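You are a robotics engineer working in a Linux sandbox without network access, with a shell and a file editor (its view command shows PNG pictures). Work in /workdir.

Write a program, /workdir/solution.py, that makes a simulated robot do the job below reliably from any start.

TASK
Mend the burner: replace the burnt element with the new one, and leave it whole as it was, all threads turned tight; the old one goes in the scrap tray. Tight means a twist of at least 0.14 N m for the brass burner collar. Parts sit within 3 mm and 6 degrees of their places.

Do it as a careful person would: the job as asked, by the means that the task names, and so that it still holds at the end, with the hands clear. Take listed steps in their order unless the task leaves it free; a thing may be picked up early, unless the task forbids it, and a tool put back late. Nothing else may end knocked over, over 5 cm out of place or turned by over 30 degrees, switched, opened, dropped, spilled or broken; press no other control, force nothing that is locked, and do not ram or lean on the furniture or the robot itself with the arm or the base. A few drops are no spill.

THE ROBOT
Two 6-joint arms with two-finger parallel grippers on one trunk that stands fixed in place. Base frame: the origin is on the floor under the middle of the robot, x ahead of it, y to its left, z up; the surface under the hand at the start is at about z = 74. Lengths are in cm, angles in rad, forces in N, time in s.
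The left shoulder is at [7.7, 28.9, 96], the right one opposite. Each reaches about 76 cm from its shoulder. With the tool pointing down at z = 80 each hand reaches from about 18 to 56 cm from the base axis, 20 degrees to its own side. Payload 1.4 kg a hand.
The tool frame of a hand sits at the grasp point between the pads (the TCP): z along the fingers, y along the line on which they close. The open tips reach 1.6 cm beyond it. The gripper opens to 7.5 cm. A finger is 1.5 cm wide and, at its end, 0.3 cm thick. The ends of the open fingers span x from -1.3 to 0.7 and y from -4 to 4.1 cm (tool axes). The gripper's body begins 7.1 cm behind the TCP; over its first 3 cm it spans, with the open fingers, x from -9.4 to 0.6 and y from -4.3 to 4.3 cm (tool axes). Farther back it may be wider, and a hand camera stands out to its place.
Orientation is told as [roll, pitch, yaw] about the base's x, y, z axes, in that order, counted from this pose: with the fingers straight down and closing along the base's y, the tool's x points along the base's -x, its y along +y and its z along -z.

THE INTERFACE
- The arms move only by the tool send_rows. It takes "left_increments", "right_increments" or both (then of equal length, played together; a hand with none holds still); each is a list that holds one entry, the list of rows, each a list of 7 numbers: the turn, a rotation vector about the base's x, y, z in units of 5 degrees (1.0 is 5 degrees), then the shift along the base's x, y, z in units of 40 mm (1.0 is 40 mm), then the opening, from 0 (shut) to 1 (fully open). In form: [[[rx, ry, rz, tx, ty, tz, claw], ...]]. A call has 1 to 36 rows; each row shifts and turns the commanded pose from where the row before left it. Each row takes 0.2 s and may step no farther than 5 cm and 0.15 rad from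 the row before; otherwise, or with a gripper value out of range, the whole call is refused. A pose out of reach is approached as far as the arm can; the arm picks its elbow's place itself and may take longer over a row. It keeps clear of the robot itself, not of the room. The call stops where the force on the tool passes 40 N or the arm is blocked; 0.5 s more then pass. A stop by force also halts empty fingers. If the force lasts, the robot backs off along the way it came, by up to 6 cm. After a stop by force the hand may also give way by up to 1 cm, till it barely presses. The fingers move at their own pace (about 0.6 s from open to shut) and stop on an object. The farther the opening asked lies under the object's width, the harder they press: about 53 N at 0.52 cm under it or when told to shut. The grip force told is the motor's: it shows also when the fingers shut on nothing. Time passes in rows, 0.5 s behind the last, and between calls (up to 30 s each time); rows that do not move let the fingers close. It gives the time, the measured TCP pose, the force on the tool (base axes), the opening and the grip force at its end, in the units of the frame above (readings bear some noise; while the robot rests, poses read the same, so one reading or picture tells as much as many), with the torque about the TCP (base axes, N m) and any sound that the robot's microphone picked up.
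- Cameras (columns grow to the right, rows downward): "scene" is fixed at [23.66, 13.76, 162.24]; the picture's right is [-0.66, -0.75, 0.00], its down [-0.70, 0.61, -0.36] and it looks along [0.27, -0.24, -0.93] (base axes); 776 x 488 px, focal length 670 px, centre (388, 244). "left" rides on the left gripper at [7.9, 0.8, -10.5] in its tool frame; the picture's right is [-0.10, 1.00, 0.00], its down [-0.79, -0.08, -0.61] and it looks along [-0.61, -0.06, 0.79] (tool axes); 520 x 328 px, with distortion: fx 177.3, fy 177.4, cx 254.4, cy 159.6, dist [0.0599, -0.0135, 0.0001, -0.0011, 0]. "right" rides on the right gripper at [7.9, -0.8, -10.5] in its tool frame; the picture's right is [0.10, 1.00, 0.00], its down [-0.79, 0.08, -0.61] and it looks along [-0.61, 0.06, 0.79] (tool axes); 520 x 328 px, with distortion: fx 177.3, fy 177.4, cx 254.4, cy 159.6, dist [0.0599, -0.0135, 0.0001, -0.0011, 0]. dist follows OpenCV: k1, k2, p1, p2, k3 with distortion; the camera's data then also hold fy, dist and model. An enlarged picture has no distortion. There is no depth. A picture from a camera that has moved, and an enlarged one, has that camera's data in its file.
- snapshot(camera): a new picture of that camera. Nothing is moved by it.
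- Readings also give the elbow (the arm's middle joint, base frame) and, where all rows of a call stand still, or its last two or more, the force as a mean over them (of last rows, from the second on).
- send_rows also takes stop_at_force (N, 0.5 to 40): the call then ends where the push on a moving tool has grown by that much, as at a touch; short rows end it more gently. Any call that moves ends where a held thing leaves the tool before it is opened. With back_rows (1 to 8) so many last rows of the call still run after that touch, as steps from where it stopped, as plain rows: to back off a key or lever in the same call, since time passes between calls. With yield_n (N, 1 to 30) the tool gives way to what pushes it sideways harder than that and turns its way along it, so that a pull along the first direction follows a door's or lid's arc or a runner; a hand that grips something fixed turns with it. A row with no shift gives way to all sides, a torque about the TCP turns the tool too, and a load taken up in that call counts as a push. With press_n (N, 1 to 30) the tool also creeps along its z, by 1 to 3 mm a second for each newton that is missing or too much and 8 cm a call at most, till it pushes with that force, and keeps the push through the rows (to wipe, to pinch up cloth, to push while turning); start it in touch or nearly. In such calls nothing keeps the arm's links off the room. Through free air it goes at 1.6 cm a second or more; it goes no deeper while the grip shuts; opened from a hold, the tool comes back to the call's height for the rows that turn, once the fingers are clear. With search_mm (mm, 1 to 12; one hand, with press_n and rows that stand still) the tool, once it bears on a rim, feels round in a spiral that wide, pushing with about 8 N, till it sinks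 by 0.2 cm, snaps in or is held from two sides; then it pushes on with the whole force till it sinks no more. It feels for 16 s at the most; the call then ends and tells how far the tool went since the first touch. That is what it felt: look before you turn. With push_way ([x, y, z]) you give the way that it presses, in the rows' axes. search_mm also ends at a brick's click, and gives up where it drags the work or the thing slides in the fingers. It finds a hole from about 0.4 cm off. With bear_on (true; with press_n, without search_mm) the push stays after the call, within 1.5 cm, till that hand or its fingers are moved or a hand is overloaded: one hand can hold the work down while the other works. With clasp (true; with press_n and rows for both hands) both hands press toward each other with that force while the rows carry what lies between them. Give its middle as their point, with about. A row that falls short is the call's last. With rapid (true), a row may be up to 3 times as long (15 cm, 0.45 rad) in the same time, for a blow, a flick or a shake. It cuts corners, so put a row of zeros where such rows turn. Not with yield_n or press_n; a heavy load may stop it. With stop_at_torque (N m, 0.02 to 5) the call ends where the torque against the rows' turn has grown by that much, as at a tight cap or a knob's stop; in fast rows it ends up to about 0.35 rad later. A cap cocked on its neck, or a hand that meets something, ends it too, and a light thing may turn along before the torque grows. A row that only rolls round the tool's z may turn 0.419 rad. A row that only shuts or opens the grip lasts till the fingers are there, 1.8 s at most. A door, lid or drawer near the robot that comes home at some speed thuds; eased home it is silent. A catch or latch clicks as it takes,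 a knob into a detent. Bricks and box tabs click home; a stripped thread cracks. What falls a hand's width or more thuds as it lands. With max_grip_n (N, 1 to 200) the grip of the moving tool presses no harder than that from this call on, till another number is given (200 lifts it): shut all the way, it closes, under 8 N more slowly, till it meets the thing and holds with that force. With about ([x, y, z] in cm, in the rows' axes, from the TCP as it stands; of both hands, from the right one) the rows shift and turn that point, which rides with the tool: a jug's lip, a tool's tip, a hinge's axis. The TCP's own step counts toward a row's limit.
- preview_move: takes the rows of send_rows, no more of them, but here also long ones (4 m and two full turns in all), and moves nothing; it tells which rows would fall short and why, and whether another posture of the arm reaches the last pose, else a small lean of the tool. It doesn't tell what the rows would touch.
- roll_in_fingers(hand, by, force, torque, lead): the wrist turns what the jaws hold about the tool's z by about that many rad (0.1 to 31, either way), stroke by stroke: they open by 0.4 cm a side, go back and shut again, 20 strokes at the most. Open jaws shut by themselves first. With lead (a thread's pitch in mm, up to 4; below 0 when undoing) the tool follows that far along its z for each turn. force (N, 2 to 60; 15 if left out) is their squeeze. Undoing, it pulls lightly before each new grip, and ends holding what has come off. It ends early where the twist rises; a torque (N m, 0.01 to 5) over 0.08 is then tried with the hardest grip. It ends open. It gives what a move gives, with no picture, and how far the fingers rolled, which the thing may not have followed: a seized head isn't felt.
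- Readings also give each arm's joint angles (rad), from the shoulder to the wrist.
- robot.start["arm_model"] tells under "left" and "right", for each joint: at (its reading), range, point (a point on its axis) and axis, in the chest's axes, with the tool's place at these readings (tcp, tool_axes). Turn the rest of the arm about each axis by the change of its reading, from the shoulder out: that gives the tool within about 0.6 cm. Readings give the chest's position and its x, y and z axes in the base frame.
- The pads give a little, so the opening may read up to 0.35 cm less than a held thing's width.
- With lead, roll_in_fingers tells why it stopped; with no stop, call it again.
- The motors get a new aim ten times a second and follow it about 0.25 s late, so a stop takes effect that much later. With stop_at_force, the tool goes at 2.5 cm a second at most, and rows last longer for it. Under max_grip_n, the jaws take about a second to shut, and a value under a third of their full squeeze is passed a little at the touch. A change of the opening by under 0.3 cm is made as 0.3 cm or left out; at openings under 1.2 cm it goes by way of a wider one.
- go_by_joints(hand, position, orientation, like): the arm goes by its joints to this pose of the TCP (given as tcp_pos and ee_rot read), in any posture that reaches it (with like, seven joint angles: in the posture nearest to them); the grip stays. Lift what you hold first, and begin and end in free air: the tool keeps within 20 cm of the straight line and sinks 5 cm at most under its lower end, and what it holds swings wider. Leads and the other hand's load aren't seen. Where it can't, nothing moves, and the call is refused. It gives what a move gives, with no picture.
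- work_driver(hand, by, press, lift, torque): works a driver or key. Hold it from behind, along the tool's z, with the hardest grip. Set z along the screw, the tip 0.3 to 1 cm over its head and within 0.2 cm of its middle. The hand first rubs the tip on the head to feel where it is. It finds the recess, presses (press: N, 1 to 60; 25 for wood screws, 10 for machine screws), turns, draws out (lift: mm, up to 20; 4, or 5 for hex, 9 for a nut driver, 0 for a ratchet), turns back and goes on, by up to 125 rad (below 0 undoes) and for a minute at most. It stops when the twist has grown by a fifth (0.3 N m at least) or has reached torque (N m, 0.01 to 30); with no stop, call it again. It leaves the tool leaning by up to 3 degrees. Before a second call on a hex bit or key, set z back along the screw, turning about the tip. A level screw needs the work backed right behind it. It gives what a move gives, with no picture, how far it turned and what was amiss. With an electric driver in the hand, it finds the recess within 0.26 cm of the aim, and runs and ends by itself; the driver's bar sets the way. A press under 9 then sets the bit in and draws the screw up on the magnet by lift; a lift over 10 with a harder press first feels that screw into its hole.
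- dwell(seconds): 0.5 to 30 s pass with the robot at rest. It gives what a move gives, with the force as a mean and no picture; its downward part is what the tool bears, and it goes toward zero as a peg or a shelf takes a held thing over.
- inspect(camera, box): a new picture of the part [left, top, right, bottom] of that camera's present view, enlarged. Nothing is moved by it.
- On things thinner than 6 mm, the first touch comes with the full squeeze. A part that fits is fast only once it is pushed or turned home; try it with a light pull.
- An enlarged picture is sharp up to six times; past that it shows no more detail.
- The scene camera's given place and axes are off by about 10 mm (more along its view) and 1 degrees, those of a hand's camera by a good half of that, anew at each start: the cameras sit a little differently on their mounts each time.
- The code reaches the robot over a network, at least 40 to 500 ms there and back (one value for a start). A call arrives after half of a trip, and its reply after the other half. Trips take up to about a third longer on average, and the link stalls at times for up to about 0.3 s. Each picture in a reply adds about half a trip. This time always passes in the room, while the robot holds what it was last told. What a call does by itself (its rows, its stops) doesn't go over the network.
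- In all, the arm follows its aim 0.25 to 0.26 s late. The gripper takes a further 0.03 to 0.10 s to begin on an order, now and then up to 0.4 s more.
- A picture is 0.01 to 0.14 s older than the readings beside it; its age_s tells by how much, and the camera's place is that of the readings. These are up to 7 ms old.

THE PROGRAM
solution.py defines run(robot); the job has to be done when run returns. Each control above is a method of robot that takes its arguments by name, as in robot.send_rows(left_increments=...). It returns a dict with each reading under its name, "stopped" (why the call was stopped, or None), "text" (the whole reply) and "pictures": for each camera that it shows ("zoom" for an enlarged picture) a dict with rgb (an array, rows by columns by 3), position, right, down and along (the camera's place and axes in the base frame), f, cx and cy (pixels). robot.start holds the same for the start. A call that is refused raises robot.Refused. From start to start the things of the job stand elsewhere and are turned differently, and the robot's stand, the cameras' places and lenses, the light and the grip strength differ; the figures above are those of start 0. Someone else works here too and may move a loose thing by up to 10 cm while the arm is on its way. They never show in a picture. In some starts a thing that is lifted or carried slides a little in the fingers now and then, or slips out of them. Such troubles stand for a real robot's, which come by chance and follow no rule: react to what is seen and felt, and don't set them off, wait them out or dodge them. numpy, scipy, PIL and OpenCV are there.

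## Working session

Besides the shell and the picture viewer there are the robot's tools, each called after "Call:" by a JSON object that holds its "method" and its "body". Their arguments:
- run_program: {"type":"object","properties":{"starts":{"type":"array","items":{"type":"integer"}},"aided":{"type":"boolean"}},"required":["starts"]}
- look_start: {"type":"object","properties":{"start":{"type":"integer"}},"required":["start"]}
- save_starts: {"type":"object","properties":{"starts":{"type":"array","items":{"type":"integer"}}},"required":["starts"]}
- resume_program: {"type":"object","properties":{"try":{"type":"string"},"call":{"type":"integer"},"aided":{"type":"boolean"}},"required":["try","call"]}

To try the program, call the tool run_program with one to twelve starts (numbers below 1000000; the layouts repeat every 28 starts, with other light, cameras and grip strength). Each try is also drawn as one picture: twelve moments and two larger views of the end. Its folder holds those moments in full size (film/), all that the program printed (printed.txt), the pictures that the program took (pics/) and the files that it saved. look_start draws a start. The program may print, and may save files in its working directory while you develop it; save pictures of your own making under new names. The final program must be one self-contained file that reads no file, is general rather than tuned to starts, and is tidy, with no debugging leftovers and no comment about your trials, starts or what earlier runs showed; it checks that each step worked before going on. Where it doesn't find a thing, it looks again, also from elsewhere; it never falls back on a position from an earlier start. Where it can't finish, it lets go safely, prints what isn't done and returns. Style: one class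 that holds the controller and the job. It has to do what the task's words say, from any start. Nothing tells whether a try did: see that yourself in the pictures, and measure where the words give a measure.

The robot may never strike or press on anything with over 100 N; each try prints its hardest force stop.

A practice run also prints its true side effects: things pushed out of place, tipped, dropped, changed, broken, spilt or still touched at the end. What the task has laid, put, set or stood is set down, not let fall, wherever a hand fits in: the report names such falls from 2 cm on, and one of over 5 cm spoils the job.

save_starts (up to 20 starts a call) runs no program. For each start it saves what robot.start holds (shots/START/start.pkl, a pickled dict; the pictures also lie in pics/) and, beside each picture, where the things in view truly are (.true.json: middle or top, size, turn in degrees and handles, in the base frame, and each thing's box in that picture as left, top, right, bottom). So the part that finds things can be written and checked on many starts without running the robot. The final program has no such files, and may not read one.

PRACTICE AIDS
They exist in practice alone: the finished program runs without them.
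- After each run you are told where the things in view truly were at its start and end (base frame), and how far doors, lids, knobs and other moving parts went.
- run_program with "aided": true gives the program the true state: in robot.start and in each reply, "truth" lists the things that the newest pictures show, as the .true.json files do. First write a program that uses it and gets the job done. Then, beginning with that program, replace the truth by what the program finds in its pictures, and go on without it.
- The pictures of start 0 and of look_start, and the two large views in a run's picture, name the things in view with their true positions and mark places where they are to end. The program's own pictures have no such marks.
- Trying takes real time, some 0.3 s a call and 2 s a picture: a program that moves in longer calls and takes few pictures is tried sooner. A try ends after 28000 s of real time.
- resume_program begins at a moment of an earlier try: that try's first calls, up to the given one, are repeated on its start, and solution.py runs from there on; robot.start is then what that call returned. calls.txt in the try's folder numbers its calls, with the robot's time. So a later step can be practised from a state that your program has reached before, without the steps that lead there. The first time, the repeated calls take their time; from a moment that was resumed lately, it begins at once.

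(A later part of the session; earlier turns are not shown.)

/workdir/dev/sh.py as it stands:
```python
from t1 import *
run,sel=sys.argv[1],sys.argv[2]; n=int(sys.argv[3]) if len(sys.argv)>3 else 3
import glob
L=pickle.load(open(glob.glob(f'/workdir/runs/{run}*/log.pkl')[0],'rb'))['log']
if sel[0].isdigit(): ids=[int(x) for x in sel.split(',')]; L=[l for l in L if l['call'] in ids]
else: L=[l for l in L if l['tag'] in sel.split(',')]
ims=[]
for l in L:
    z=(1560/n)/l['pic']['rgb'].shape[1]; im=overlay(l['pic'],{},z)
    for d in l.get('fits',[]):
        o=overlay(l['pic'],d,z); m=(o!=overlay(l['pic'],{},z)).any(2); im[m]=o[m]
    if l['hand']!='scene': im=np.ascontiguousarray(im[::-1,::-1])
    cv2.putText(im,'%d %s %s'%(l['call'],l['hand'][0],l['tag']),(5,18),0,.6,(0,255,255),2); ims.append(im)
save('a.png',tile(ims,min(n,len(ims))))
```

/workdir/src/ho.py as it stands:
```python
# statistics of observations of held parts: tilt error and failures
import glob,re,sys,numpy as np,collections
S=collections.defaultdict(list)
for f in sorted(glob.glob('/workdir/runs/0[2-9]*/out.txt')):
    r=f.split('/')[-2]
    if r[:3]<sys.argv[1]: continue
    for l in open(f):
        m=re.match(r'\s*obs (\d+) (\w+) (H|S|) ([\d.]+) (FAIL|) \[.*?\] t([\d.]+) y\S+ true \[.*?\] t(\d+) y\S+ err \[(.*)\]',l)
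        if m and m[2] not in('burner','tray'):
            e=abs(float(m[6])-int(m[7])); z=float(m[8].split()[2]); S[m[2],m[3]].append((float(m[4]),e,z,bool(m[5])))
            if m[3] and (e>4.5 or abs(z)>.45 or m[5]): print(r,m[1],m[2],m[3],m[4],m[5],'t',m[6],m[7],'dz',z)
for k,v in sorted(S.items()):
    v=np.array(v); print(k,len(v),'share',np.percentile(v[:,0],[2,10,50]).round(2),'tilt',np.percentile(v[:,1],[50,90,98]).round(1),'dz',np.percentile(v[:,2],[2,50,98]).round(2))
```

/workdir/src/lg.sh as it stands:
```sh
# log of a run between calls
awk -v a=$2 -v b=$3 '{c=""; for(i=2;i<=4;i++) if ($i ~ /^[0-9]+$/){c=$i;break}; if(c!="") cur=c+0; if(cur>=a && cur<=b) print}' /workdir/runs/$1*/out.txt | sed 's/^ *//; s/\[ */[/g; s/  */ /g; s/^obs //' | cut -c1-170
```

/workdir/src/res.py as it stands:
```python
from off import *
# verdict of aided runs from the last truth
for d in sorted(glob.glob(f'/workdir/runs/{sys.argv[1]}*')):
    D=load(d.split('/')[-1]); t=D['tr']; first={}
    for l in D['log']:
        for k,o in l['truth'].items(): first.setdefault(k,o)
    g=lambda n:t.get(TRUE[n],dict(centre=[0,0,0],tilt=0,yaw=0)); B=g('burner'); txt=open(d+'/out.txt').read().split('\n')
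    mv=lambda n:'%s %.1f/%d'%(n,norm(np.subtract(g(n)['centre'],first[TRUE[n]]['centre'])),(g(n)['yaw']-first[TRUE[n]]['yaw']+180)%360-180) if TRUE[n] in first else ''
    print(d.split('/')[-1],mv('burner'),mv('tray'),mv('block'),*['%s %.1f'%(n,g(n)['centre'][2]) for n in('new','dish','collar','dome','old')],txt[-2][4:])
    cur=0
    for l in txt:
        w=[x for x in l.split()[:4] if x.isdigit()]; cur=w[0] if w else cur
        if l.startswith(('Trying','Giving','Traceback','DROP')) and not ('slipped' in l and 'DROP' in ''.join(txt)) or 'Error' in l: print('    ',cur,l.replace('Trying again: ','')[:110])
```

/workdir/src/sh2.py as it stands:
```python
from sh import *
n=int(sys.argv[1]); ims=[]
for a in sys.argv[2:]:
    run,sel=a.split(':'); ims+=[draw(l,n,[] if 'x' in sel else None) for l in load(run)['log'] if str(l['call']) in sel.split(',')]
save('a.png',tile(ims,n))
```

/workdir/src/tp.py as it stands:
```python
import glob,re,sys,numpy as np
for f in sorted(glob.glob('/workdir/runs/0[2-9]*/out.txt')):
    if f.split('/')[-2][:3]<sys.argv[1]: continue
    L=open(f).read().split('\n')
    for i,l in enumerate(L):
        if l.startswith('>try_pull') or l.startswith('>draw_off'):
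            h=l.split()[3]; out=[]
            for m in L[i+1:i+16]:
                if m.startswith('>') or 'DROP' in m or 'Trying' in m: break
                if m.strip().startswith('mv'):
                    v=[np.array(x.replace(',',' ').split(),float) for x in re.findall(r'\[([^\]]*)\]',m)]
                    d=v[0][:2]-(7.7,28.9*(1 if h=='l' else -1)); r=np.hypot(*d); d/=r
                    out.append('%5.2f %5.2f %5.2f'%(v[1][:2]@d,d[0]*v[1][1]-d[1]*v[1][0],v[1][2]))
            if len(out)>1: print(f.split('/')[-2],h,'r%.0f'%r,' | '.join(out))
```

Call:
{"method": "run_program", "body": {"starts": [57,63,64,66,67,68,69,70,71,72], "aided": true}}

```text
start 57: the program ran to its end; ended at 759 s after 401 calls; force stops 0; side effects: none; picture: runs/038_start57/film.png
truly, at the start (base frame, cm): incense burner middle [47.4, -7.9, 77.1], turned -116.0 degrees; new element middle [50.8, -38.4, 75.2], turned -29.0 degrees; pierced copper dome middle [47.4, -7.9, 86.5], turned -116.0 degrees; brass burner collar middle [47.4, -7.9, 81.7], turned -116.0 degrees; scrap tray top [37.3, 8.0, 74.4], turned -90.0 degrees; scrap tray middle [37.3, 8.0, 75.1], turned -90.0 degrees; spares block middle [37.3, -36.5, 74.8], turned -90.0 degrees; kohl pencil box middle [45.3, 27.5, 74.8], turned -93.0 degrees; pink mailer right inner wall middle [33.1, 35.1, 74.1], turned to 0.0 degrees (shut 90.0, open 0.0); leaflet middle [68.3, -11.8, 87.3], turned -92.0 degrees; pink mailer right wall top middle [33.1, 38.5, 74.1], turned to 0.0 degrees (shut 90.0, open 0.0); nose pin box middle [52.5, 30.0, 74.9], turned -86.0 degrees; pink mailer right outer wall middle [33.1, 42.0, 74.1], turned to -0.0 degrees (shut 90.0, open 0.0); pink mailer right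 front ear middle [24.4, 43.0, 74.1], turned to -0.0 degrees (shut 90.0, open 0.0)
truly, at the end (base frame, cm): incense burner middle [47.5, -7.9, 77.1], turned -116.0 degrees; new element middle [47.5, -8.0, 80.4], turned 64.0 degrees; pierced copper dome middle [47.6, -7.9, 86.5], turned -111.0 degrees; brass burner collar middle [47.5, -7.9, 81.7], turned 150.0 degrees; burnt element middle [38.0, 8.6, 75.6], turned -105.0 degrees; scrap tray top [37.3, 8.0, 74.4], turned -90.0 degrees; spares block middle [37.3, -36.5, 74.8], turned -90.0 degrees; pink mailer right inner wall middle [33.1, 35.1, 74.1], turned to 0.0 degrees (shut 90.0, open 0.0); pink mailer right wall top middle [33.1, 38.5, 74.1], turned to 0.0 degrees (shut 90.0, open 0.0); pink mailer right outer wall middle [33.1, 42.0, 74.1], turned to -0.0 degrees (shut 90.0, open 0.0); pink mailer right front ear middle [24.4, 43.0, 74.1], turned to -0.0 degrees (shut 90.0, open 0.0); kohl pencil box middle [45.3, 27.5, 74.8], turned -93.0 degrees; pink mailer right back ear middle [41.8, 43.0, 74.1], turned to 0.0 degrees (shut 90.0, open 0.0); nose pin box middle [52.5, 30.0, 74.9], turned -86.0 degrees; pink mailer right lid wing middle [50.6, 44.0, 74.1], turned to 0.0 degrees (shut 90.0, open 0.0); pink mailer middle [33.1, 55.0, 74.1], turned -90.0 degrees
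truly, parts that move: pink mailer right inner wall turns from 90 (shut) to 0 (open) degrees: 0 at the start, 0 to 0 on the way, 0 at the end; pink mailer right wall top turns from 90 (shut) to 0 (open) degrees: 0 at the start, 0 to 0 on the way, 0 at the end; pink mailer right outer wall turns from 90 (shut) to 0 (open) degrees: -0 at the start, -0 to -0 on the way, -0 at the end; pink mailer right front ear turns from 90 (shut) to 0 (open) degrees: -0 at the start, -0 to -0 on the way, -0 at the end; pink mailer right back ear turns from 90 (shut) to 0 (open) degrees: 0 at the start, 0 to 0 on the way, 0 at the end; pink mailer right lid wing turns from 90 (shut) to 0 (open) degrees: 0 at the start, 0 to 0 on the way, 0 at the end; pink mailer front wall turns from 90 (shut) to 0 (open) degrees: 0 at the start, 0 to 0 on the way, 0 at the end

start 63: the program ran to its end; ended at 841 s after 449 calls; force stops 0; side effects: none; picture: runs/038_start63/film.png
truly, at the start (base frame, cm): incense burner middle [46.5, -10.7, 77.1], turned -92.0 degrees; new element middle [39.4, -28.3, 75.2], turned -129.0 degrees; pierced copper dome middle [46.5, -10.7, 86.5], turned -92.0 degrees; brass burner collar middle [46.5, -10.7, 81.7], turned -92.0 degrees; scrap tray top [52.3, 8.0, 74.4], turned -90.0 degrees; spares block middle [52.3, -36.5, 74.8], turned -90.0 degrees; scrap tray middle [52.3, 8.0, 75.1], turned -90.0 degrees; leaflet middle [72.5, -26.3, 87.3], turned -89.0 degrees; pink mailer right inner wall middle [48.1, 35.1, 74.1], turned to 0.0 degrees (shut 90.0, open 0.0)
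truly, at the end (base frame, cm): incense burner middle [46.4, -10.7, 77.1], turned -92.0 degrees; new element middle [46.5, -10.7, 80.4], turned -92.0 degrees; pierced copper dome middle [46.5, -10.6, 86.5], turned -88.0 degrees; brass burner collar middle [46.4, -10.7, 81.7], turned 167.0 degrees; burnt element middle [54.1, 9.5, 75.6], turned -60.0 degrees; scrap tray top [52.3, 8.0, 74.4], turned -90.0 degrees; pink mailer right front ear middle [39.4, 43.0, 74.1], turned to -0.0 degrees (shut 90.0, open 0.0); pink mailer right inner wall middle [48.1, 35.1, 74.1], turned to 0.0 degrees (shut 90.0, open 0.0); pink mailer right wall top middle [48.1, 38.5, 74.1], turned to 0.0 degrees (shut 90.0, open 0.0); pink mailer right outer wall middle [48.1, 42.0, 74.1], turned to -0.0 degrees (shut 90.0, open 0.0); spares block middle [52.3, -36.5, 74.8], turned -90.0 degrees; pink mailer front wall middle [39.3, 55.0, 74.1], turned to 0.0 degrees (shut 90.0, open 0.0); pink mailer right back ear middle [56.8, 43.0, 74.1], turned to 0.0 degrees (shut 90.0, open 0.0); pink mailer middle [48.1, 55.0, 74.1], turned -90.0 degrees; kohl pencil box middle [60.3, 27.5, 74.8], turned -93.0 degrees; red stone bangle middle [40.3, -63.7, 74.6], turned 90.0 degrees
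truly, parts that move: pink mailer right inner wall turns from 90 (shut) to 0 (open) degrees: 0 at the start, 0 to 0 on the way, 0 at the end; pink mailer right front ear turns from 90 (shut) to 0 (open) degrees: -0 at the start, -0 to -0 on the way, -0 at the end; pink mailer right wall top turns from 90 (shut) to 0 (open) degrees: 0 at the start, 0 to 0 on the way, 0 at the end; pink mailer right outer wall turns from 90 (shut) to 0 (open) degrees: -0 at the start, -0 to -0 on the way, -0 at the end; pink mailer front wall turns from 90 (shut) to 0 (open) degrees: 0 at the start, 0 to 0 on the way, 0 at the end; pink mailer right back ear turns from 90 (shut) to 0 (open) degrees: 0 at the start, 0 to 0 on the way, 0 at the end; pink mailer back wall turns from 90 (shut) to 0 (open) degrees: -0 at the start, -0 to -0 on the way, -0 at the end; pink mailer right lid wing turns from 90 (shut) to 0 (open) degrees: 0 at the start, 0 to 0 on the way, 0 at the end

start 64: the program ran to its end; ended at 873 s after 416 calls; force stops 0; side effects: none; picture: runs/038_start64/film.png
truly, at the start (base frame, cm): incense burner middle [47.6, -9.1, 77.1], turned -83.0 degrees; new element middle [65.1, -28.7, 75.2], turned -127.0 degrees; pierced copper dome middle [47.6, -9.1, 86.5], turned -83.0 degrees; brass burner collar middle [47.6, -9.1, 81.7], turned -83.0 degrees; scrap tray top [41.9, 10.8, 74.4], turned -45.0 degrees; scrap tray middle [41.9, 10.8, 75.1], turned -45.0 degrees; pink mailer right inner wall middle [19.8, 27.0, 74.1], turned to 0.0 degrees (shut 90.0, open 0.0); kohl pencil box middle [33.8, 30.3, 74.8], turned -48.0 degrees; pink mailer right wall top middle [17.4, 29.4, 74.1], turned to 0.0 degrees (shut 90.0, open 0.0);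 pink mailer right outer wall middle [14.9, 31.9, 74.1], turned to -0.0 degrees (shut 90.0, open 0.0); nose pin box middle [37.1, 37.1, 74.9], turned -41.0 degrees; pink mailer right back ear middle [20.3, 38.7, 74.1], turned to 0.0 degrees (shut 90.0, open 0.0)
truly, at the end (base frame, cm): incense burner middle [47.5, -9.1, 77.1], turned -86.0 degrees; pierced copper dome middle [47.5, -9.0, 86.5], turned -85.0 degrees; brass burner collar middle [47.5, -9.1, 81.7], turned 172.0 degrees; burnt element middle [42.4, 11.3, 75.6], turned -89.0 degrees; scrap tray top [41.9, 10.8, 74.4], turned -45.0 degrees; kohl pencil box middle [33.8, 30.3, 74.8], turned -48.0 degrees; nose pin box middle [37.1, 37.1, 74.9], turned -41.0 degrees; pink mailer right back ear middle [20.3, 38.7, 74.1], turned to 0.0 degrees (shut 90.0, open 0.0); pink mailer right lid wing middle [25.9, 45.6, 74.1], turned to 0.0 degrees (shut 90.0, open 0.0); pink mailer right inner wall middle [19.8, 27.0, 74.1], turned to 0.0 degrees (shut 90.0, open 0.0); pink mailer right wall top middle [17.4, 29.4, 74.1], turned to 0.0 degrees (shut 90.0, open 0.0); pink mailer right outer wall middle [14.9, 31.9, 74.1], turned to -0.0 degrees (shut 90.0, open 0.0); pink mailer lid middle [18.1, 53.4, 74.1], turned to -0.0 degrees (shut 90.0, open 0.0); pink mailer back wall middle [12.0, 47.3, 74.1], turned to -0.0 degrees (shut 90.0, open 0.0); scrap tray middle [41.9, 10.8, 75.1], turned -45.0 degrees; pink mailer tuck flap middle [23.9, 59.3, 74.1], turned to -0.0 degrees (shut 90.0, open 0.0)
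truly, parts that move: pink mailer right inner wall turns from 90 (shut) to 0 (open) degrees: 0 at the start, 0 to 0 on the way, 0 at the end; pink mailer right wall top turns from 90 (shut) to 0 (open) degrees: 0 at the start, 0 to 0 on the way, 0 at the end; pink mailer right outer wall turns from 90 (shut) to 0 (open) degrees: -0 at the start, -0 to -0 on the way, -0 at the end; pink mailer right back ear turns from 90 (shut) to 0 (open) degrees: 0 at the start, 0 to 0 on the way, 0 at the end; pink mailer right lid wing turns from 90 (shut) to 0 (open) degrees: 0 at the start, 0 to 0 on the way, 0 at the end; pink mailer lid turns from 90 (shut) to 0 (open) degrees: -0 at the start, -0 to -0 on the way, -0 at the end; pink mailer back wall turns from 90 (shut) to 0 (open) degrees: -0 at the start, -0 to -0 on the way, -0 at the end; pink mailer tuck flap turns from 90 (shut) to 0 (open) degrees: -0 at the start, -0 to -0 on the way, -0 at the end

start 66: the program ran to its end; ended at 818 s after 430 calls; force stops 0; side effects: none; picture: runs/038_start66/film.png
truly, at the start (base frame, cm): incense burner middle [49.5, -18.4, 77.1], turned -42.0 degrees; new element middle [52.3, -55.5, 75.2], turned -17.0 degrees; pierced copper dome middle [49.5, -18.4, 86.5], turned -42.0 degrees; brass burner collar middle [49.5, -18.4, 81.7], turned -42.0 degrees; scrap tray top [52.3, 3.0, 74.4], turned -90.0 degrees; scrap tray middle [52.3, 3.0, 75.1], turned -90.0 degrees; spares block middle [52.3, -41.5, 74.8], turned -90.0 degrees; leaflet middle [70.2, -24.4, 87.3], turned -88.0 degrees; pink mailer right inner wall middle [48.1, 30.1, 74.1], turned to 0.0 degrees (shut 90.0, open 0.0)
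truly, at the end (base frame, cm): incense burner middle [49.5, -18.6, 77.1], turned -43.0 degrees; new element middle [49.5, -18.6, 80.4], turned -43.0 degrees; pierced copper dome middle [49.5, -18.6, 86.5], turned -43.0 degrees; brass burner collar middle [49.5, -18.6, 81.7], turned -135.0 degrees; burnt element middle [53.1, 3.1, 75.6], turned -30.0 degrees; scrap tray top [52.3, 3.0, 74.4], turned -90.0 degrees; pink mailer right front ear middle [39.4, 38.0, 74.1], turned to -0.0 degrees (shut 90.0, open 0.0); pink mailer right wall top middle [48.1, 33.5, 74.1], turned to 0.0 degrees (shut 90.0, open 0.0); pink mailer right outer wall middle [48.1, 37.0, 74.1], turned to -0.0 degrees (shut 90.0, open 0.0); pink mailer right inner wall middle [48.1, 30.1, 74.1], turned to 0.0 degrees (shut 90.0, open 0.0); pink mailer front wall middle [39.3, 50.0, 74.1], turned to 0.0 degrees (shut 90.0, open 0.0); spares block middle [52.3, -41.5, 74.8], turned -90.0 degrees; pink mailer middle [48.1, 50.0, 74.1], turned -90.0 degrees; pink mailer right back ear middle [56.8, 38.0, 74.1], turned to 0.0 degrees (shut 90.0, open 0.0); pink mailer back wall middle [56.9, 50.0, 74.1], turned to -0.0 degrees (shut 90.0, open 0.0); leaflet middle [70.2, -24.4, 87.3], turned -88.0 degrees
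truly, parts that move: pink mailer right inner wall turns from 90 (shut) to 0 (open) degrees: 0 at the start, 0 to 0 on the way, 0 at the end; pink mailer right front ear turns from 90 (shut) to 0 (open) degrees: -0 at the start, -0 to -0 on the way, -0 at the end; pink mailer right wall top turns from 90 (shut) to 0 (open) degrees: 0 at the start, 0 to 0 on the way, 0 at the end; pink mailer right outer wall turns from 90 (shut) to 0 (open) degrees: -0 at the start, -0 to -0 on the way, -0 at the end; pink mailer front wall turns from 90 (shut) to 0 (open) degrees: 0 at the start, 0 to 0 on the way, 0 at the end; pink mailer right back ear turns from 90 (shut) to 0 (open) degrees: 0 at the start, 0 to 0 on the way, 0 at the end; pink mailer back wall turns from 90 (shut) to 0 (open) degrees: -0 at the start, -0 to -0 on the way, -0 at the end; pink mailer left front ear turns from 90 (shut) to 0 (open) degrees: -0 at the start, -0 to -0 on the way, -0 at the end

start 67: the program ran to its end; ended at 921 s after 429 calls; force stops 12, the hardest at 48 N; side effects: none; picture: runs/038_start67/film.png
truly, at the start (base frame, cm): incense burner middle [46.7, -17.2, 77.1], turned -125.0 degrees; new element middle [29.8, -17.1, 75.2], turned -134.0 degrees; pierced copper dome middle [46.7, -17.2, 86.5], turned -125.0 degrees; brass burner collar middle [46.7, -17.2, 81.7], turned -125.0 degrees; scrap tray top [37.3, 8.0, 74.4], turned -90.0 degrees; scrap tray middle [37.3, 8.0, 75.1], turned -90.0 degrees; spares block middle [37.3, -36.5, 74.8], turned -90.0 degrees; kohl pencil box middle [45.3, 27.5, 74.8], turned -93.0 degrees; pink mailer right inner wall middle [33.1, 35.1, 74.1], turned to 0.0 degrees (shut 90.0, open 0.0); leaflet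 middle [66.3, -14.2, 87.3], turned -90.0 degrees
truly, at the end (base frame, cm): incense burner middle [46.8, -17.2, 77.1], turned -125.0 degrees; new element middle [46.8, -17.2, 80.4], turned 57.0 degrees; clay guard ring middle [40.0, -13.2, 74.9], turned -103.0 degrees; steel incense dish middle [35.1, -12.5, 74.7], turned 158.0 degrees; pierced copper dome middle [40.1, -6.7, 76.9], turned -103.0 degrees; brass burner collar middle [46.5, -31.3, 76.5], turned 115.0 degrees; burnt element middle [37.8, 9.1, 75.6], turned -90.0 degrees; scrap tray top [37.3, 8.0, 74.4], turned -90.0 degrees; spares block middle [37.3, -36.5, 74.8], turned -90.0 degrees; pink mailer right inner wall middle [33.1, 35.1, 74.1], turned to 0.0 degrees (shut 90.0, open 0.0); pink mailer right wall top middle [33.1, 38.5, 74.1], turned to 0.0 degrees (shut 90.0, open 0.0); pink mailer right outer wall middle [33.1, 42.0, 74.1], turned to -0.0 degrees (shut 90.0, open 0.0); pink mailer right front ear middle [24.4, 43.0, 74.1], turned to -0.0 degrees (shut 90.0, open 0.0); pink mailer right back ear middle [41.8, 43.0, 74.1], turned to 0.0 degrees (shut 90.0, open 0.0); kohl pencil box middle [45.3, 27.5, 74.8], turned -93.0 degrees; nose pin box middle [52.5, 30.0, 74.9], turned -86.0 degrees
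truly, parts that move: pink mailer right inner wall turns from 90 (shut) to 0 (open) degrees: 0 at the start, 0 to 0 on the way, 0 at the end; pink mailer right wall top turns from 90 (shut) to 0 (open) degrees: 0 at the start, 0 to 0 on the way, 0 at the end; pink mailer right outer wall turns from 90 (shut) to 0 (open) degrees: -0 at the start, -0 to -0 on the way, -0 at the end; pink mailer right front ear turns from 90 (shut) to 0 (open) degrees: -0 at the start, -0 to -0 on the way, -0 at the end; pink mailer right back ear turns from 90 (shut) to 0 (open) degrees: 0 at the start, 0 to 0 on the way, 0 at the end; pink mailer right lid wing turns from 90 (shut) to 0 (open) degrees: 0 at the start, 0 to 0 on the way, 0 at the end; pink mailer front wall turns from 90 (shut) to 0 (open) degrees: 0 at the start, 0 to 0 on the way, 0 at the end

start 68: the program ran to its end; ended at 685 s after 420 calls; force stops 0; side effects: none; picture: runs/038_start68/film.png
truly, at the start (base frame, cm): incense burner middle [50.5, -12.2, 77.1], turned -79.0 degrees; new element middle [60.1, -30.9, 75.2], turned -164.0 degrees; pierced copper dome middle [50.5, -12.2, 86.5], turned -79.0 degrees; brass burner collar middle [50.5, -12.2, 81.7], turned -79.0 degrees; scrap tray top [52.3, 13.0, 74.4], turned -90.0 degrees; scrap tray middle [52.3, 13.0, 75.1], turned -90.0 degrees; spares block middle [52.3, -31.5, 74.8], turned -90.0 degrees
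truly, at the end (base frame, cm): incense burner middle [50.2, -12.1, 77.1], turned -74.0 degrees; new element middle [50.2, -12.1, 80.4], turned -74.0 degrees; pierced copper dome middle [50.3, -12.1, 86.5], turned -75.0 degrees; brass burner collar middle [50.2, -12.1, 81.7], turned -172.0 degrees; burnt element middle [53.6, 12.9, 75.6], turned -74.0 degrees; scrap tray top [52.3, 13.0, 74.4], turned -90.0 degrees; pink mailer right front ear middle [39.4, 48.0, 74.1], turned to -0.0 degrees (shut 90.0, open 0.0); pink mailer right inner wall middle [48.1, 40.1, 74.1], turned to 0.0 degrees (shut 90.0, open 0.0); pink mailer right wall top middle [48.1, 43.5, 74.1], turned to 0.0 degrees (shut 90.0, open 0.0); spares block middle [52.3, -31.5, 74.8], turned -90.0 degrees; pink mailer right outer wall middle [48.1, 47.0, 74.1], turned to -0.0 degrees (shut 90.0, open 0.0); red stone bangle middle [40.3, -58.7, 74.6], turned 90.0 degrees; pink mailer front wall middle [39.3, 60.0, 74.1], turned to 0.0 degrees (shut 90.0, open 0.0); kohl pencil box middle [60.3, 32.5, 74.8], turned -93.0 degrees; scrap tray middle [52.3, 13.0, 75.1], turned -90.0 degrees; gold stone bangle middle [49.0, -58.7, 74.8], turned 90.0 degrees
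truly, parts that move: pink mailer right front ear turns from 90 (shut) to 0 (open) degrees: -0 at the start, -0 to -0 on the way, -0 at the end; pink mailer right inner wall turns from 90 (shut) to 0 (open) degrees: 0 at the start, 0 to 0 on the way, 0 at the end; pink mailer right wall top turns from 90 (shut) to 0 (open) degrees: 0 at the start, 0 to 0 on the way, 0 at the end; pink mailer right outer wall turns from 90 (shut) to 0 (open) degrees: -0 at the start, -0 to -0 on the way, -0 at the end; pink mailer front wall turns from 90 (shut) to 0 (open) degrees: 0 at the start, 0 to 0 on the way, 0 at the end; pink mailer right back ear turns from 90 (shut) to 0 (open) degrees: 0 at the start, 0 to 0 on the way, 0 at the end; pink mailer right lid wing turns from 90 (shut) to 0 (open) degrees: 0 at the start, 0 to 0 on the way, 0 at the end

start 69: the program ran to its end; ended at 744 s after 449 calls; force stops 0; side effects: none; picture: runs/038_start69/film.png
truly, at the start (base frame, cm): incense burner middle [40.3, -14.7, 77.1], turned -128.0 degrees; new element middle [46.2, -31.2, 75.2], turned 68.0 degrees; pierced copper dome middle [40.3, -14.7, 86.5], turned -128.0 degrees; brass burner collar middle [40.3, -14.7, 81.7], turned -128.0 degrees; scrap tray top [37.3, 8.0, 74.4], turned -90.0 degrees; scrap tray middle [37.3, 8.0, 75.1], turned -90.0 degrees; spares block middle [37.3, -36.5, 74.8], turned -90.0 degrees; leaflet middle [63.2, -16.4, 87.3], turned -93.0 degrees; kohl pencil box middle [45.3, 27.5, 74.8], turned -93.0 degrees; pink mailer right inner wall middle [33.1, 35.1, 74.1], turned to 0.0 degrees (shut 90.0, open 0.0)
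truly, at the end (base frame, cm): incense burner middle [40.4, -14.7, 77.1], turned -128.0 degrees; new element middle [40.4, -14.8, 80.4], turned 52.0 degrees; pierced copper dome middle [40.5, -14.7, 86.5], turned -52.0 degrees; brass burner collar middle [40.4, -14.7, 81.7], turned 134.0 degrees; burnt element middle [37.7, 8.5, 75.6], turned -106.0 degrees; scrap tray top [37.3, 8.0, 74.4], turned -90.0 degrees; spares block middle [37.3, -36.5, 74.8], turned -90.0 degrees; pink mailer right inner wall middle [33.1, 35.1, 74.1], turned to 0.0 degrees (shut 90.0, open 0.0); pink mailer right wall top middle [33.1, 38.5, 74.1], turned to 0.0 degrees (shut 90.0, open 0.0); pink mailer right outer wall middle [33.1, 42.0, 74.1], turned to -0.0 degrees (shut 90.0, open 0.0); pink mailer right front ear middle [24.4, 43.0, 74.1], turned to -0.0 degrees (shut 90.0, open 0.0); pink mailer right back ear middle [41.8, 43.0, 74.1], turned to 0.0 degrees (shut 90.0, open 0.0); kohl pencil box middle [45.3, 27.5, 74.8], turned -93.0 degrees; nose pin box middle [52.5, 30.0, 74.9], turned -86.0 degrees; pink mailer middle [33.1, 55.0, 74.1], turned -90.0 degrees; pink mailer right lid wing middle [50.6, 44.0, 74.1], turned to 0.0 degrees (shut 90.0, open 0.0)
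truly, parts that move: pink mailer right inner wall turns from 90 (shut) to 0 (open) degrees: 0 at the start, 0 to 0 on the way, 0 at the end; pink mailer right wall top turns from 90 (shut) to 0 (open) degrees: 0 at the start, 0 to 0 on the way, 0 at the end; pink mailer right outer wall turns from 90 (shut) to 0 (open) degrees: -0 at the start, -0 to -0 on the way, -0 at the end; pink mailer right front ear turns from 90 (shut) to 0 (open) degrees: -0 at the start, -0 to -0 on the way, -0 at the end; pink mailer right back ear turns from 90 (shut) to 0 (open) degrees: 0 at the start, 0 to 0 on the way, 0 at the end; pink mailer right lid wing turns from 90 (shut) to 0 (open) degrees: 0 at the start, 0 to 0 on the way, 0 at the end; pink mailer front wall turns from 90 (shut) to 0 (open) degrees: 0 at the start, 0 to 0 on the way, 0 at the end

start 70: the program ran to its end; ended at 747 s after 443 calls; force stops 0; side effects: none; picture: runs/038_start70/film.png
truly, at the start (base frame, cm): incense burner middle [46.6, -6.4, 77.1], turned -115.0 degrees; new element middle [35.6, -14.4, 75.2], turned 114.0 degrees; pierced copper dome middle [46.6, -6.4, 86.5], turned -115.0 degrees; brass burner collar middle [46.6, -6.4, 81.7], turned -115.0 degrees; scrap tray top [60.3, 7.6, 74.4], turned -135.0 degrees; spares block middle [28.8, -23.9, 74.8], turned -135.0 degrees; leaflet middle [59.4, -24.7, 87.3], turned -130.0 degrees; scrap tray middle [60.3, 7.6, 75.1], turned -135.0 degrees; white stone bangle middle [13.4, -47.0, 74.6], turned 45.0 degrees; velvet roll middle [19.6, -53.1, 78.6], turned 45.0 degrees
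truly, at the end (base frame, cm): incense burner middle [46.6, -6.5, 77.1], turned -114.0 degrees; new element middle [46.6, -6.5, 80.4], turned 66.0 degrees; pierced copper dome middle [46.7, -6.4, 86.5], turned -116.0 degrees; brass burner collar middle [46.6, -6.5, 81.7], turned 149.0 degrees; burnt element middle [59.8, 8.1, 75.6], turned -90.0 degrees; scrap tray top [60.3, 7.6, 74.4], turned -135.0 degrees; spares block middle [28.8, -23.9, 74.8], turned -135.0 degrees; leaflet middle [59.4, -24.7, 87.3], turned -130.0 degrees; velvet roll middle [19.6, -53.1, 78.6], turned 45.0 degrees; glass bangle pack middle [53.0, -58.7, 80.5], turned 145.0 degrees; brass knob middle [13.4, -59.3, 75.3], turned 45.0 degrees
truly, parts that move: pink mailer right inner wall turns from 90 (shut) to 0 (open) degrees: 0 at the start, 0 to 0 on the way, 0 at the end; pink mailer right wall top turns from 90 (shut) to 0 (open) degrees: 0 at the start, 0 to 0 on the way, 0 at the end; pink mailer right outer wall turns from 90 (shut) to 0 (open) degrees: -0 at the start, -0 to -0 on the way, -0 at the end; pink mailer right back ear turns from 90 (shut) to 0 (open) degrees: 0 at the start, 0 to 0 on the way, 0 at the end

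start 71: the program ran to its end; ended at 1010 s after 488 calls; force stops 0; side effects: none; picture: runs/038_start71/film.png
truly, at the start (base frame, cm): incense burner middle [45.9, -13.0, 77.1], turned -39.0 degrees; new element middle [58.8, -46.7, 75.2], turned -8.0 degrees; pierced copper dome middle [45.9, -13.0, 86.5], turned -39.0 degrees; brass burner collar middle [45.9, -13.0, 81.7], turned -39.0 degrees; scrap tray top [47.3, 8.0, 74.4], turned -90.0 degrees; scrap tray middle [47.3, 8.0, 75.1], turned -90.0 degrees; spares block middle [47.3, -36.5, 74.8], turned -90.0 degrees; pink mailer right inner wall middle [43.1, 35.1, 74.1], turned to 0.0 degrees (shut 90.0, open 0.0); kohl pencil box middle [55.3, 27.5, 74.8], turned -93.0 degrees; pink mailer right wall top middle [43.1, 38.5, 74.1], turned to 0.0 degrees (shut 90.0, open 0.0); leaflet middle [69.6, -12.6, 87.3], turned -99.0 degrees; pink mailer right front ear middle [34.4, 43.0, 74.1], turned to -0.0 degrees (shut 90.0, open 0.0)
truly, at the end (base frame, cm): incense burner middle [45.8, -13.1, 77.1], turned -39.0 degrees; new element middle [45.7, -13.1, 80.4], turned -39.0 degrees; pierced copper dome middle [45.9, -13.1, 86.5], turned -39.0 degrees; brass burner collar middle [45.8, -13.1, 81.7], turned -91.0 degrees; burnt element middle [48.0, 8.4, 75.6], turned -30.0 degrees; scrap tray top [47.3, 8.0, 74.4], turned -90.0 degrees; pink mailer right front ear middle [34.4, 43.0, 74.1], turned to -0.0 degrees (shut 90.0, open 0.0); pink mailer right inner wall middle [43.1, 35.1, 74.1], turned to 0.0 degrees (shut 90.0, open 0.0); pink mailer right wall top middle [43.1, 38.5, 74.1], turned to 0.0 degrees (shut 90.0, open 0.0); pink mailer right outer wall middle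 [43.1, 42.0, 74.1], turned to -0.0 degrees (shut 90.0, open 0.0); spares block middle [47.3, -36.5, 74.8], turned -90.0 degrees; pink mailer front wall middle [34.3, 55.0, 74.1], turned to 0.0 degrees (shut 90.0, open 0.0); pink mailer right back ear middle [51.8, 43.0, 74.1], turned to 0.0 degrees (shut 90.0, open 0.0); kohl pencil box middle [55.3, 27.5, 74.8], turned -93.0 degrees; pink mailer middle [43.1, 55.0, 74.1], turned -90.0 degrees; pink mailer back wall middle [51.9, 55.0, 74.1], turned to -0.0 degrees (shut 90.0, open 0.0)
truly, parts that move: pink mailer right inner wall turns from 90 (shut) to 0 (open) degrees: 0 at the start, 0 to 0 on the way, 0 at the end; pink mailer right wall top turns from 90 (shut) to 0 (open) degrees: 0 at the start, 0 to 0 on the way, 0 at the end; pink mailer right front ear turns from 90 (shut) to 0 (open) degrees: -0 at the start, -0 to -0 on the way, -0 at the end; pink mailer right outer wall turns from 90 (shut) to 0 (open) degrees: -0 at the start, -0 to -0 on the way, -0 at the end; pink mailer front wall turns from 90 (shut) to 0 (open) degrees: 0 at the start, 0 to 0 on the way, 0 at the end; pink mailer right back ear turns from 90 (shut) to 0 (open) degrees: 0 at the start, 0 to 0 on the way, 0 at the end; pink mailer back wall turns from 90 (shut) to 0 (open) degrees: -0 at the start, -0 to -0 on the way, -0 at the end

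start 72: the program ran to its end; ended at 758 s after 440 calls; force stops 0; side effects: none; picture: runs/038_start72/film.png
truly, at the start (base frame, cm): incense burner middle [29.9, -14.4, 77.1], turned -15.0 degrees; new element middle [52.2, -29.6, 75.2], turned 171.0 degrees; pierced copper dome middle [29.9, -14.4, 86.5], turned -15.0 degrees; brass burner collar middle [29.9, -14.4, 81.7], turned -15.0 degrees; scrap tray top [45.7, -8.5, 74.4], turned 100.0 degrees; spares block middle [37.3, -31.5, 74.8], turned -90.0 degrees; scrap tray middle [45.7, -8.5, 75.1], turned 100.0 degrees; red stone bangle middle [25.3, -58.7, 74.6], turned 90.0 degrees; gold stone bangle middle [34.0, -58.7, 74.8], turned 90.0 degrees; white stone bangle middle [42.7, -58.7, 74.6], turned 90.0 degrees; velvet roll middle [51.4, -58.7, 78.6], turned 90.0 degrees; red stone bangle middle [25.3, -67.5, 74.6], turned 90.0 degrees; white stone bangle middle [34.0, -67.5, 74.6], turned 90.0 degrees
truly, at the end (base frame, cm): incense burner middle [29.6, -14.7, 77.1], turned -14.0 degrees; new element middle [29.6, -14.7, 80.4], turned 166.0 degrees; pierced copper dome middle [29.5, -14.6, 86.5], turned -16.0 degrees; brass burner collar middle [29.6, -14.7, 81.7], turned -119.0 degrees; burnt element middle [46.3, -8.3, 75.6], turned -34.0 degrees; scrap tray top [45.7, -8.5, 74.4], turned 100.0 degrees; spares block middle [37.3, -31.5, 74.8], turned -90.0 degrees; pink mailer right inner wall middle [33.1, 40.1, 74.1], turned to 0.0 degrees (shut 90.0, open 0.0); pink mailer right wall top middle [33.1, 43.5, 74.1], turned to 0.0 degrees (shut 90.0, open 0.0); kohl pencil box middle [45.3, 32.5, 74.8], turned -93.0 degrees; pink mailer right outer wall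 middle [33.1, 47.0, 74.1], turned to -0.0 degrees (shut 90.0, open 0.0); pink mailer right front ear middle [24.4, 48.0, 74.1], turned to -0.0 degrees (shut 90.0, open 0.0); pink mailer right back ear middle [41.7, 48.0, 74.1], turned to 0.0 degrees (shut 90.0, open 0.0); nose pin box middle [52.5, 35.0, 74.9], turned -86.0 degrees; pink mailer right lid wing middle [50.6, 49.0, 74.1], turned to 0.0 degrees (shut 90.0, open 0.0); gold stone bangle middle [34.0, -58.7, 74.8], turned 90.0 degrees
truly, parts that move: pink mailer right inner wall turns from 90 (shut) to 0 (open) degrees: 0 at the start, 0 to 0 on the way, 0 at the end; pink mailer right wall top turns from 90 (shut) to 0 (open) degrees: 0 at the start, 0 to 0 on the way, 0 at the end; pink mailer right outer wall turns from 90 (shut) to 0 (open) degrees: -0 at the start, -0 to -0 on the way, -0 at the end; pink mailer right front ear turns from 90 (shut) to 0 (open) degrees: -0 at the start, -0 to -0 on the way, -0 at the end; pink mailer right back ear turns from 90 (shut) to 0 (open) degrees: 0 at the start, 0 to 0 on the way, 0 at the end; pink mailer right lid wing turns from 90 (shut) to 0 (open) degrees: 0 at the start, 0 to 0 on the way, 0 at the end
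```

```bash
cd /workdir/src && python res.py 038; python tp.py 038; python ho.py 038 | grep -v "^('\(dish\|ring\)"
```

```text
038_start57 burner 0.1/0 tray 0.0/0 block 0.0/0 new 80.4 dish 82.4 collar 81.7 dome 86.5 old 75.6 calls 401 clock 758.9 real 928 cpu 35
038_start63 burner 0.1/0 tray 0.0/0 block 0.0/0 new 80.4 dish 82.4 collar 81.7 dome 86.5 old 75.6 calls 449 clock 840.7 real 1035 cpu 42
     296 the collar caught on its way down.
038_start64 burner 0.1/-3 tray 0.0/0 block 0.0/0 new 80.4 dish 82.4 collar 81.7 dome 86.5 old 75.6 calls 416 clock 873.0 real 1014 cpu 42
038_start66 burner 0.2/-1 tray 0.0/0 block 0.0/0 new 80.4 dish 82.4 collar 81.7 dome 86.5 old 75.6 calls 430 clock 817.4 real 969 cpu 42
038_start67 burner 0.1/0 tray 0.0/0 block 0.0/0 new 80.4 dish 74.7 collar 76.5 dome 76.9 old 75.6 calls 429 clock 920.9 real 959 cpu 104
     173 the guard ring with the dish slipped out of the fingers.
     205 the guard ring and the dish have come apart.
     234 the hand was stopped (stopped in row 4 (right hand): the force on the tool passed its limit at 44 N (the readi
     304 the guard ring is not where it was.
     318 the hand was stopped (stopped in row 7 (right hand): the force on the tool passed its limit at 45 N (the readi
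     329 the hand was stopped (stopped in row 4 (right hand): the force on the tool passed its limit at 45 N (the readi
     340 the hand was stopped (stopped in row 4 (right hand): the force on the tool passed its limit at 42 N (the readi
     351 the hand was stopped (stopped in row 7 (right hand): the force on the tool passed its limit at 41 N (the readi
     362 the hand was stopped (stopped in row 6 (right hand): the force on the tool passed its limit at 41 N (the readi
     373 the hand was stopped (stopped in row 3 (right hand): the force on the tool passed its limit at 45 N (the readi
     382 the hand was stopped (stopped in row 6 (right hand): the force on the tool passed its limit at 42 N (the readi
     395 the hand was stopped (stopped in row 3 (right hand): the force on the tool passed its limit at 48 N (the readi
     406 the hand was stopped (stopped in row 3 (right hand): the force on the tool passed its limit at 43 N (the readi
     415 the hand was stopped (stopped in row 5 (right hand): the force on the tool passed its limit at 41 N (the readi
     426 the hand was stopped (stopped in row 6 (right hand): the force on the tool passed its limit at 43 N (the readi
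     427 Giving up: a step failed again and again. Not done: guard ring to the burner; dish to the burner; collar to th
038_start68 burner 0.3/5 tray 0.0/0 block 0.0/0 new 80.4 dish 82.4 collar 81.7 dome 86.5 old 75.6 calls 420 clock 685.1 real 844 cpu 38
038_start69 burner 0.1/0 tray 0.0/0 block 0.0/0 new 80.4 dish 82.4 collar 81.7 dome 86.5 old 75.6 calls 449 clock 743.9 real 882 cpu 43
     362 the dome is not where it was.
     381 the burner is not where it was.
     391 the burner is not where it was.
     401 the burner is not where it was.
038_start70 burner 0.1/1 tray 0.0/0 block 0.0/0 new 80.4 dish 82.4 collar 81.7 dome 86.5 old 75.6 calls 443 clock 746.8 real 910 cpu 42
038_start71 burner 0.1/0 tray 0.0/0 block 0.0/0 new 80.4 dish 82.4 collar 81.7 dome 86.5 old 75.6 calls 488 clock 1009.7 real 1107 cpu 43
     136 the collar is not free yet.
     177 the collar slipped out of the fingers.
038_start72 burner 0.4/1 tray 0.0/0 block 0.0/0 new 80.4 dish 82.4 collar 81.7 dome 86.5 old 75.6 calls 440 clock 757.7 real 913 cpu 38
     134 the collar slipped out of the fingers.
038_start57 r r44  0.07 -0.04  0.29 |  0.08  0.05  0.10 | -0.00 -0.07  0.13
038_start63 r r43  0.16 -0.06 -0.04 |  0.28  0.04  0.25 | -0.20  0.04 -0.17
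038_start64 r r45  0.03 -0.00 -0.01 |  0.13  0.02  0.14 | -0.10  0.04  0.25
038_start66 r r41  0.05 -0.03  0.07 |  0.08 -0.03  0.10 | -0.14 -0.02  0.10
038_start67 r r40  0.14  0.01 -0.05 | -0.01 -0.09 -0.20 |  0.14  0.06  0.20
038_start68 r r45  0.01 -0.12  0.12 | -0.01 -0.07 -0.13 | -0.08 -0.06  0.29
038_start69 r r36  0.02 -0.02 -0.05 |  0.12  0.02 -0.06 | -0.16  0.01 -0.04
038_start70 r r44  0.17 -0.09  0.20 |  0.16 -0.01  0.13 | -0.12 -0.03  0.16
038_start71 r r41 -0.14 -0.04 -0.24 | -0.15 -0.06 -1.57
038_start71 r r41  0.23 -0.07  0.13 |  0.04 -0.03 -0.12
038_start71 r r41 -0.01 -0.04  0.14 | -0.03  0.11 -0.03 | -0.11 -0.10  0.07
038_start72 r r26  0.10 -0.05 -0.25 |  0.09 -0.02 -0.21
038_start72 r r26  0.06 -0.11 -0.12 |  0.08 -0.02 -0.08 | -0.06  0.12 -0.30
038_start64 164 guard H 0.91  t 0.3 1 dz 0.49
038_start64 237 guard H 0.92  t 0.7 0 dz 0.55
('collar', '') 33 share [0.75 0.76 0.8 ] tilt [0.2 0.4 0.4] dz [-0.04  0.05  0.23]
('collar', 'H') 86 share [0.8  0.83 0.87] tilt [0.3 0.5 0.6] dz [-0.06  0.02  0.24]
('collar', 'S') 204 share [0.75 0.78 0.84] tilt [0.3 0.4 0.8] dz [-0.04  0.02  0.08]
('dome', '') 36 share [0.54 0.82 0.86] tilt [0.5 0.9 1. ] dz [0.07 0.14 0.25]
('dome', 'H') 79 share [0.72 0.76 0.84] tilt [0.8 1.6 1.8] dz [-0.03  0.11  0.25]
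('dome', 'S') 9 share [0.81 0.83 0.88] tilt [0.6 0.7 0.8] dz [0.   0.06 0.1 ]
('guard', '') 30 share [0.75 0.81 0.85] tilt [0.6 0.7 0.8] dz [-0.02  0.3   0.52]
('guard', 'H') 75 share [0.87 0.89 0.93] tilt [0.3 0.8 1. ] dz [0.   0.1  0.47]
('guard', 'S') 20 share [0.82 0.84 0.87] tilt [0.2 0.4 0.8] dz [0.   0.04 0.09]
('new', '') 35 share [0.53 0.69 0.81] tilt [ 0.4  0.9 29.5] dz [-0.12  0.05  0.36]
('new', 'H') 70 share [0.54 0.74 0.85] tilt [0.3 0.6 0.8] dz [-0.06  0.01  0.22]
('new', 'S') 10 share [0.86 0.88 0.9 ] tilt [0.2 0.2 0.3] dz [-0.04 -0.02 -0.01]
('old', '') 10 share [0.65 0.71 0.84] tilt [0.5 1.  1.2] dz [-0.1   0.27  0.48]
('old', 'H') 20 share [0.67 0.72 0.86] tilt [0.5 0.8 0.9] dz [-0.16  0.11  0.35]
```

```bash
cd /workdir/src && sh lg.sh 038_start67 163 236 | cut -c1-150 | grep -v '^>back\|^>find' | awk '!/^mv/ || ($2>=166 && $2<=174) || $2>=228'; sh lg.sh 038_start67 312 319 | cut -c1-150; python sh2.py 4 038_start67:169,172,205,233,304,317,328,339
```

```text
163 burner 0.89 [46.62 -17.23 74. ] t0.0 y54 true [46.7, -17.2, 77.1] t0 y-125 err [-0.07 -0.03 0. ]
165 burner 0.89 [46.62 -17.2 74. ] t0.0 y54 true [46.7, -17.2, 77.1] t0 y-125 err [-0.08 -0. 0. ]
mv 166 ~ [46.1 -17.2 82.8] miss [-0.05 -0.14 -0.2 ] 0.005 sag [0.01 -0.15 -0.22] [-0.5, -1.3, 0.2]
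167 burner 0.86 [46.62 -17.22 74. ] t0.0 y54 true [46.7, -17.2, 77.1] t0 y-125 err [-0.08 -0.02 0. ]
mv 168 ~ [46.2 -17.3 82.5] miss [-0.15 0.02 0.07] 0.003 sag [-0.03 -0.27 -0.41] [0.6, 0.1, 0.4]
169 burner 0.89 [46.63 -17.25 74. ] t0.0 y54 true [46.7, -17.2, 77.1] t0 y-125 err [-0.07 -0.05 0. ]
mv 171 [46. -17.3 85.6] miss [0.24 -0. 0.33] 0.009 sag [-0.17 -0.26 -0.34] [-0.2, -0.1, -1.0]
172 guard H 0.95 [46.33 -17.2 83.46] t0.3 y54 true [46.5, -17.2, 84.2] t0 y-125 err [-0.17 0. 0.11]
>put table 172 369.3 r [45.97 -17.31 85.58] F [-0.2, -0.1, -1.0] M [0.04, 0.01, -0.01] op 4.64 22.1
!! 173 stopped in row 9 (right hand): the held thing left the tool; the commanded pose is now the measured one ['stopped in row 9 (right hand): the he
Trying again: the guard ring with the dish slipped out of the fingers.
mv 174 [37.7 -11.5 87.2] miss [0.03 -0.05 0.01] 0.002 sag [-0.17 -0.26 -0.34] [-0.7, -0.1, 0.0]
Trying again: the guard ring and the dish have come apart.
220 dish 0.83 [35.86 -12.77 74.81] t23.9 y-91 true [35.8, -12.7, 75.4] t24 y174 err [-0.24 -0. 0.09]
>take ring table 224 488.6 r [31.08 -15.35 99.82] F [-0.5, -0.5, -1.4] M [-0.01, 0.05, -0.01] op 1.7 0.1
227 ring 0.75 [39.74 -13.21 74.23] t0.3 y-0 true [40.0, -13.2, 74.9] t0 y-103 err [-0.26 -0.01 0.18]
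mv 228 ~ [39.3 -13.3 77.4] miss [-0.17 -0.06 -1.05] 0.022 sag [-0.06 -0.33 -0.31] [-6.8, -0.5, 11.1]
229 ring 0.59 [39.61 -13.18 74.16] t0.4 y-0 true [40.0, -13.2, 74.9] t0 y-103 err [-0.39 0.02 0.11]
mv 230 ~ [39.3 -13.3 77.2] miss [-0.3 -0.03 -0.97] 0.029 sag [-0.22 -0.38 -1.26] [-11.8, -0.4, 19.5]
231 ring 0.55 [39.59 -13.17 74.06] t0.5 y-0 true [40.0, -13.2, 74.9] t0 y-103 err [-0.41 0.02 0.01]
mv 232 ~ [39.3 -13.2 77.2] miss [-0.33 -0.07 -1. ] 0.029 sag [-0.49 -0.41 -2.14] [-16.8, -1.4, 30.0]
233 ring 0.51 [39.57 -13.14 74. ] t0.6 y-0 true [40.0, -13.2, 74.9] t0 y-103 err [-0.42 0.05 -0.05]
!! 234 stopped in row 4 (right hand): the force on the tool passed its limit at 44 N (the readings are from after the stop); the commanded pose is now
Trying again: the hand was stopped (stopped in row 4 (right hand): the force on the tool passed its limit at 44 N (the readings are from after the sto
mv 235 [39.2 -13.3 82.7] miss [0.02 -0.19 0.64] 0.024 sag [-0.79 -0.47 -3.04] [0.2, -0.2, -3.7]
>take old tray 235 515.6 r [39.16 -13.28 82.73] F [0.2, -0.2, -3.7] M [0.07, -0.07, 0.03] op 6.7 0.0
mv 236 [46.2 -17.6 86.6] miss [-0.09 0.18 0.14] 0.028 sag [-0.78 -0.53 -2.83] [3.4, 1.0, 0.1]
mv 312 ~ [39.3 -13.8 80.7] miss [0.26 0. 0.24] 0.018 sag [-1. -0.74 -2.85] [-1.8, -0.3, 0.1]
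313 ring 0.83 [39.69 -13.25 74.16] t0.3 y-0 true [40.0, -13.2, 74.9] t0 y-103 err [-0.31 -0.05 0.11]
mv 314 ~ [39.6 -13.6 77.9] miss [-0.13 -0.08 -1.63] 0.015 sag [-0.76 -0.73 -2.64] [-5.7, -1.7, 12.4]
315 ring 0.83 [39.71 -13.26 74.01] t0.4 y-0 true [40.0, -13.2, 74.9] t0 y-103 err [-0.29 -0.07 -0.04]
mv 316 ~ [39.6 -13.6 77.8] miss [-0.16 -0.05 -1.66] 0.010 sag [-0.88 -0.8 -4.11] [-11.0, -3.9, 23.7]
317 ring 0.83 [39.75 -13.3 73.88] t0.4 y-0 true [40.0, -13.2, 74.9] t0 y-103 err [-0.25 -0.1 -0.17]
!! 318 stopped in row 7 (right hand): the force on the tool passed its limit at 45 N (the readings are from after the stop); the commanded pose is now
Trying again: the hand was stopped (stopped in row 7 (right hand): the force on the tool passed its limit at 45 N (the readings are from after the sto
>back_off 318 677.5 r [39.09 -13.86 77.95] F [-1.5, 0.0, 4.7] M [-0.13, 0.12, -0.08] op 6.64 0.1
mv 319 [39.6 -13.7 83.4] miss [-0.47 -0.14 0.55] 0.017 sag [-1.02 -0.85 -5.6 ] [0.5, 0.4, -0.2]
>take ring burner 319 680.2 r [39.55 -13.72 83.4 ] F [0.5, 0.4, -0.2] M [-0.01, 0.0, 0.0] op 6.64 0.2
```

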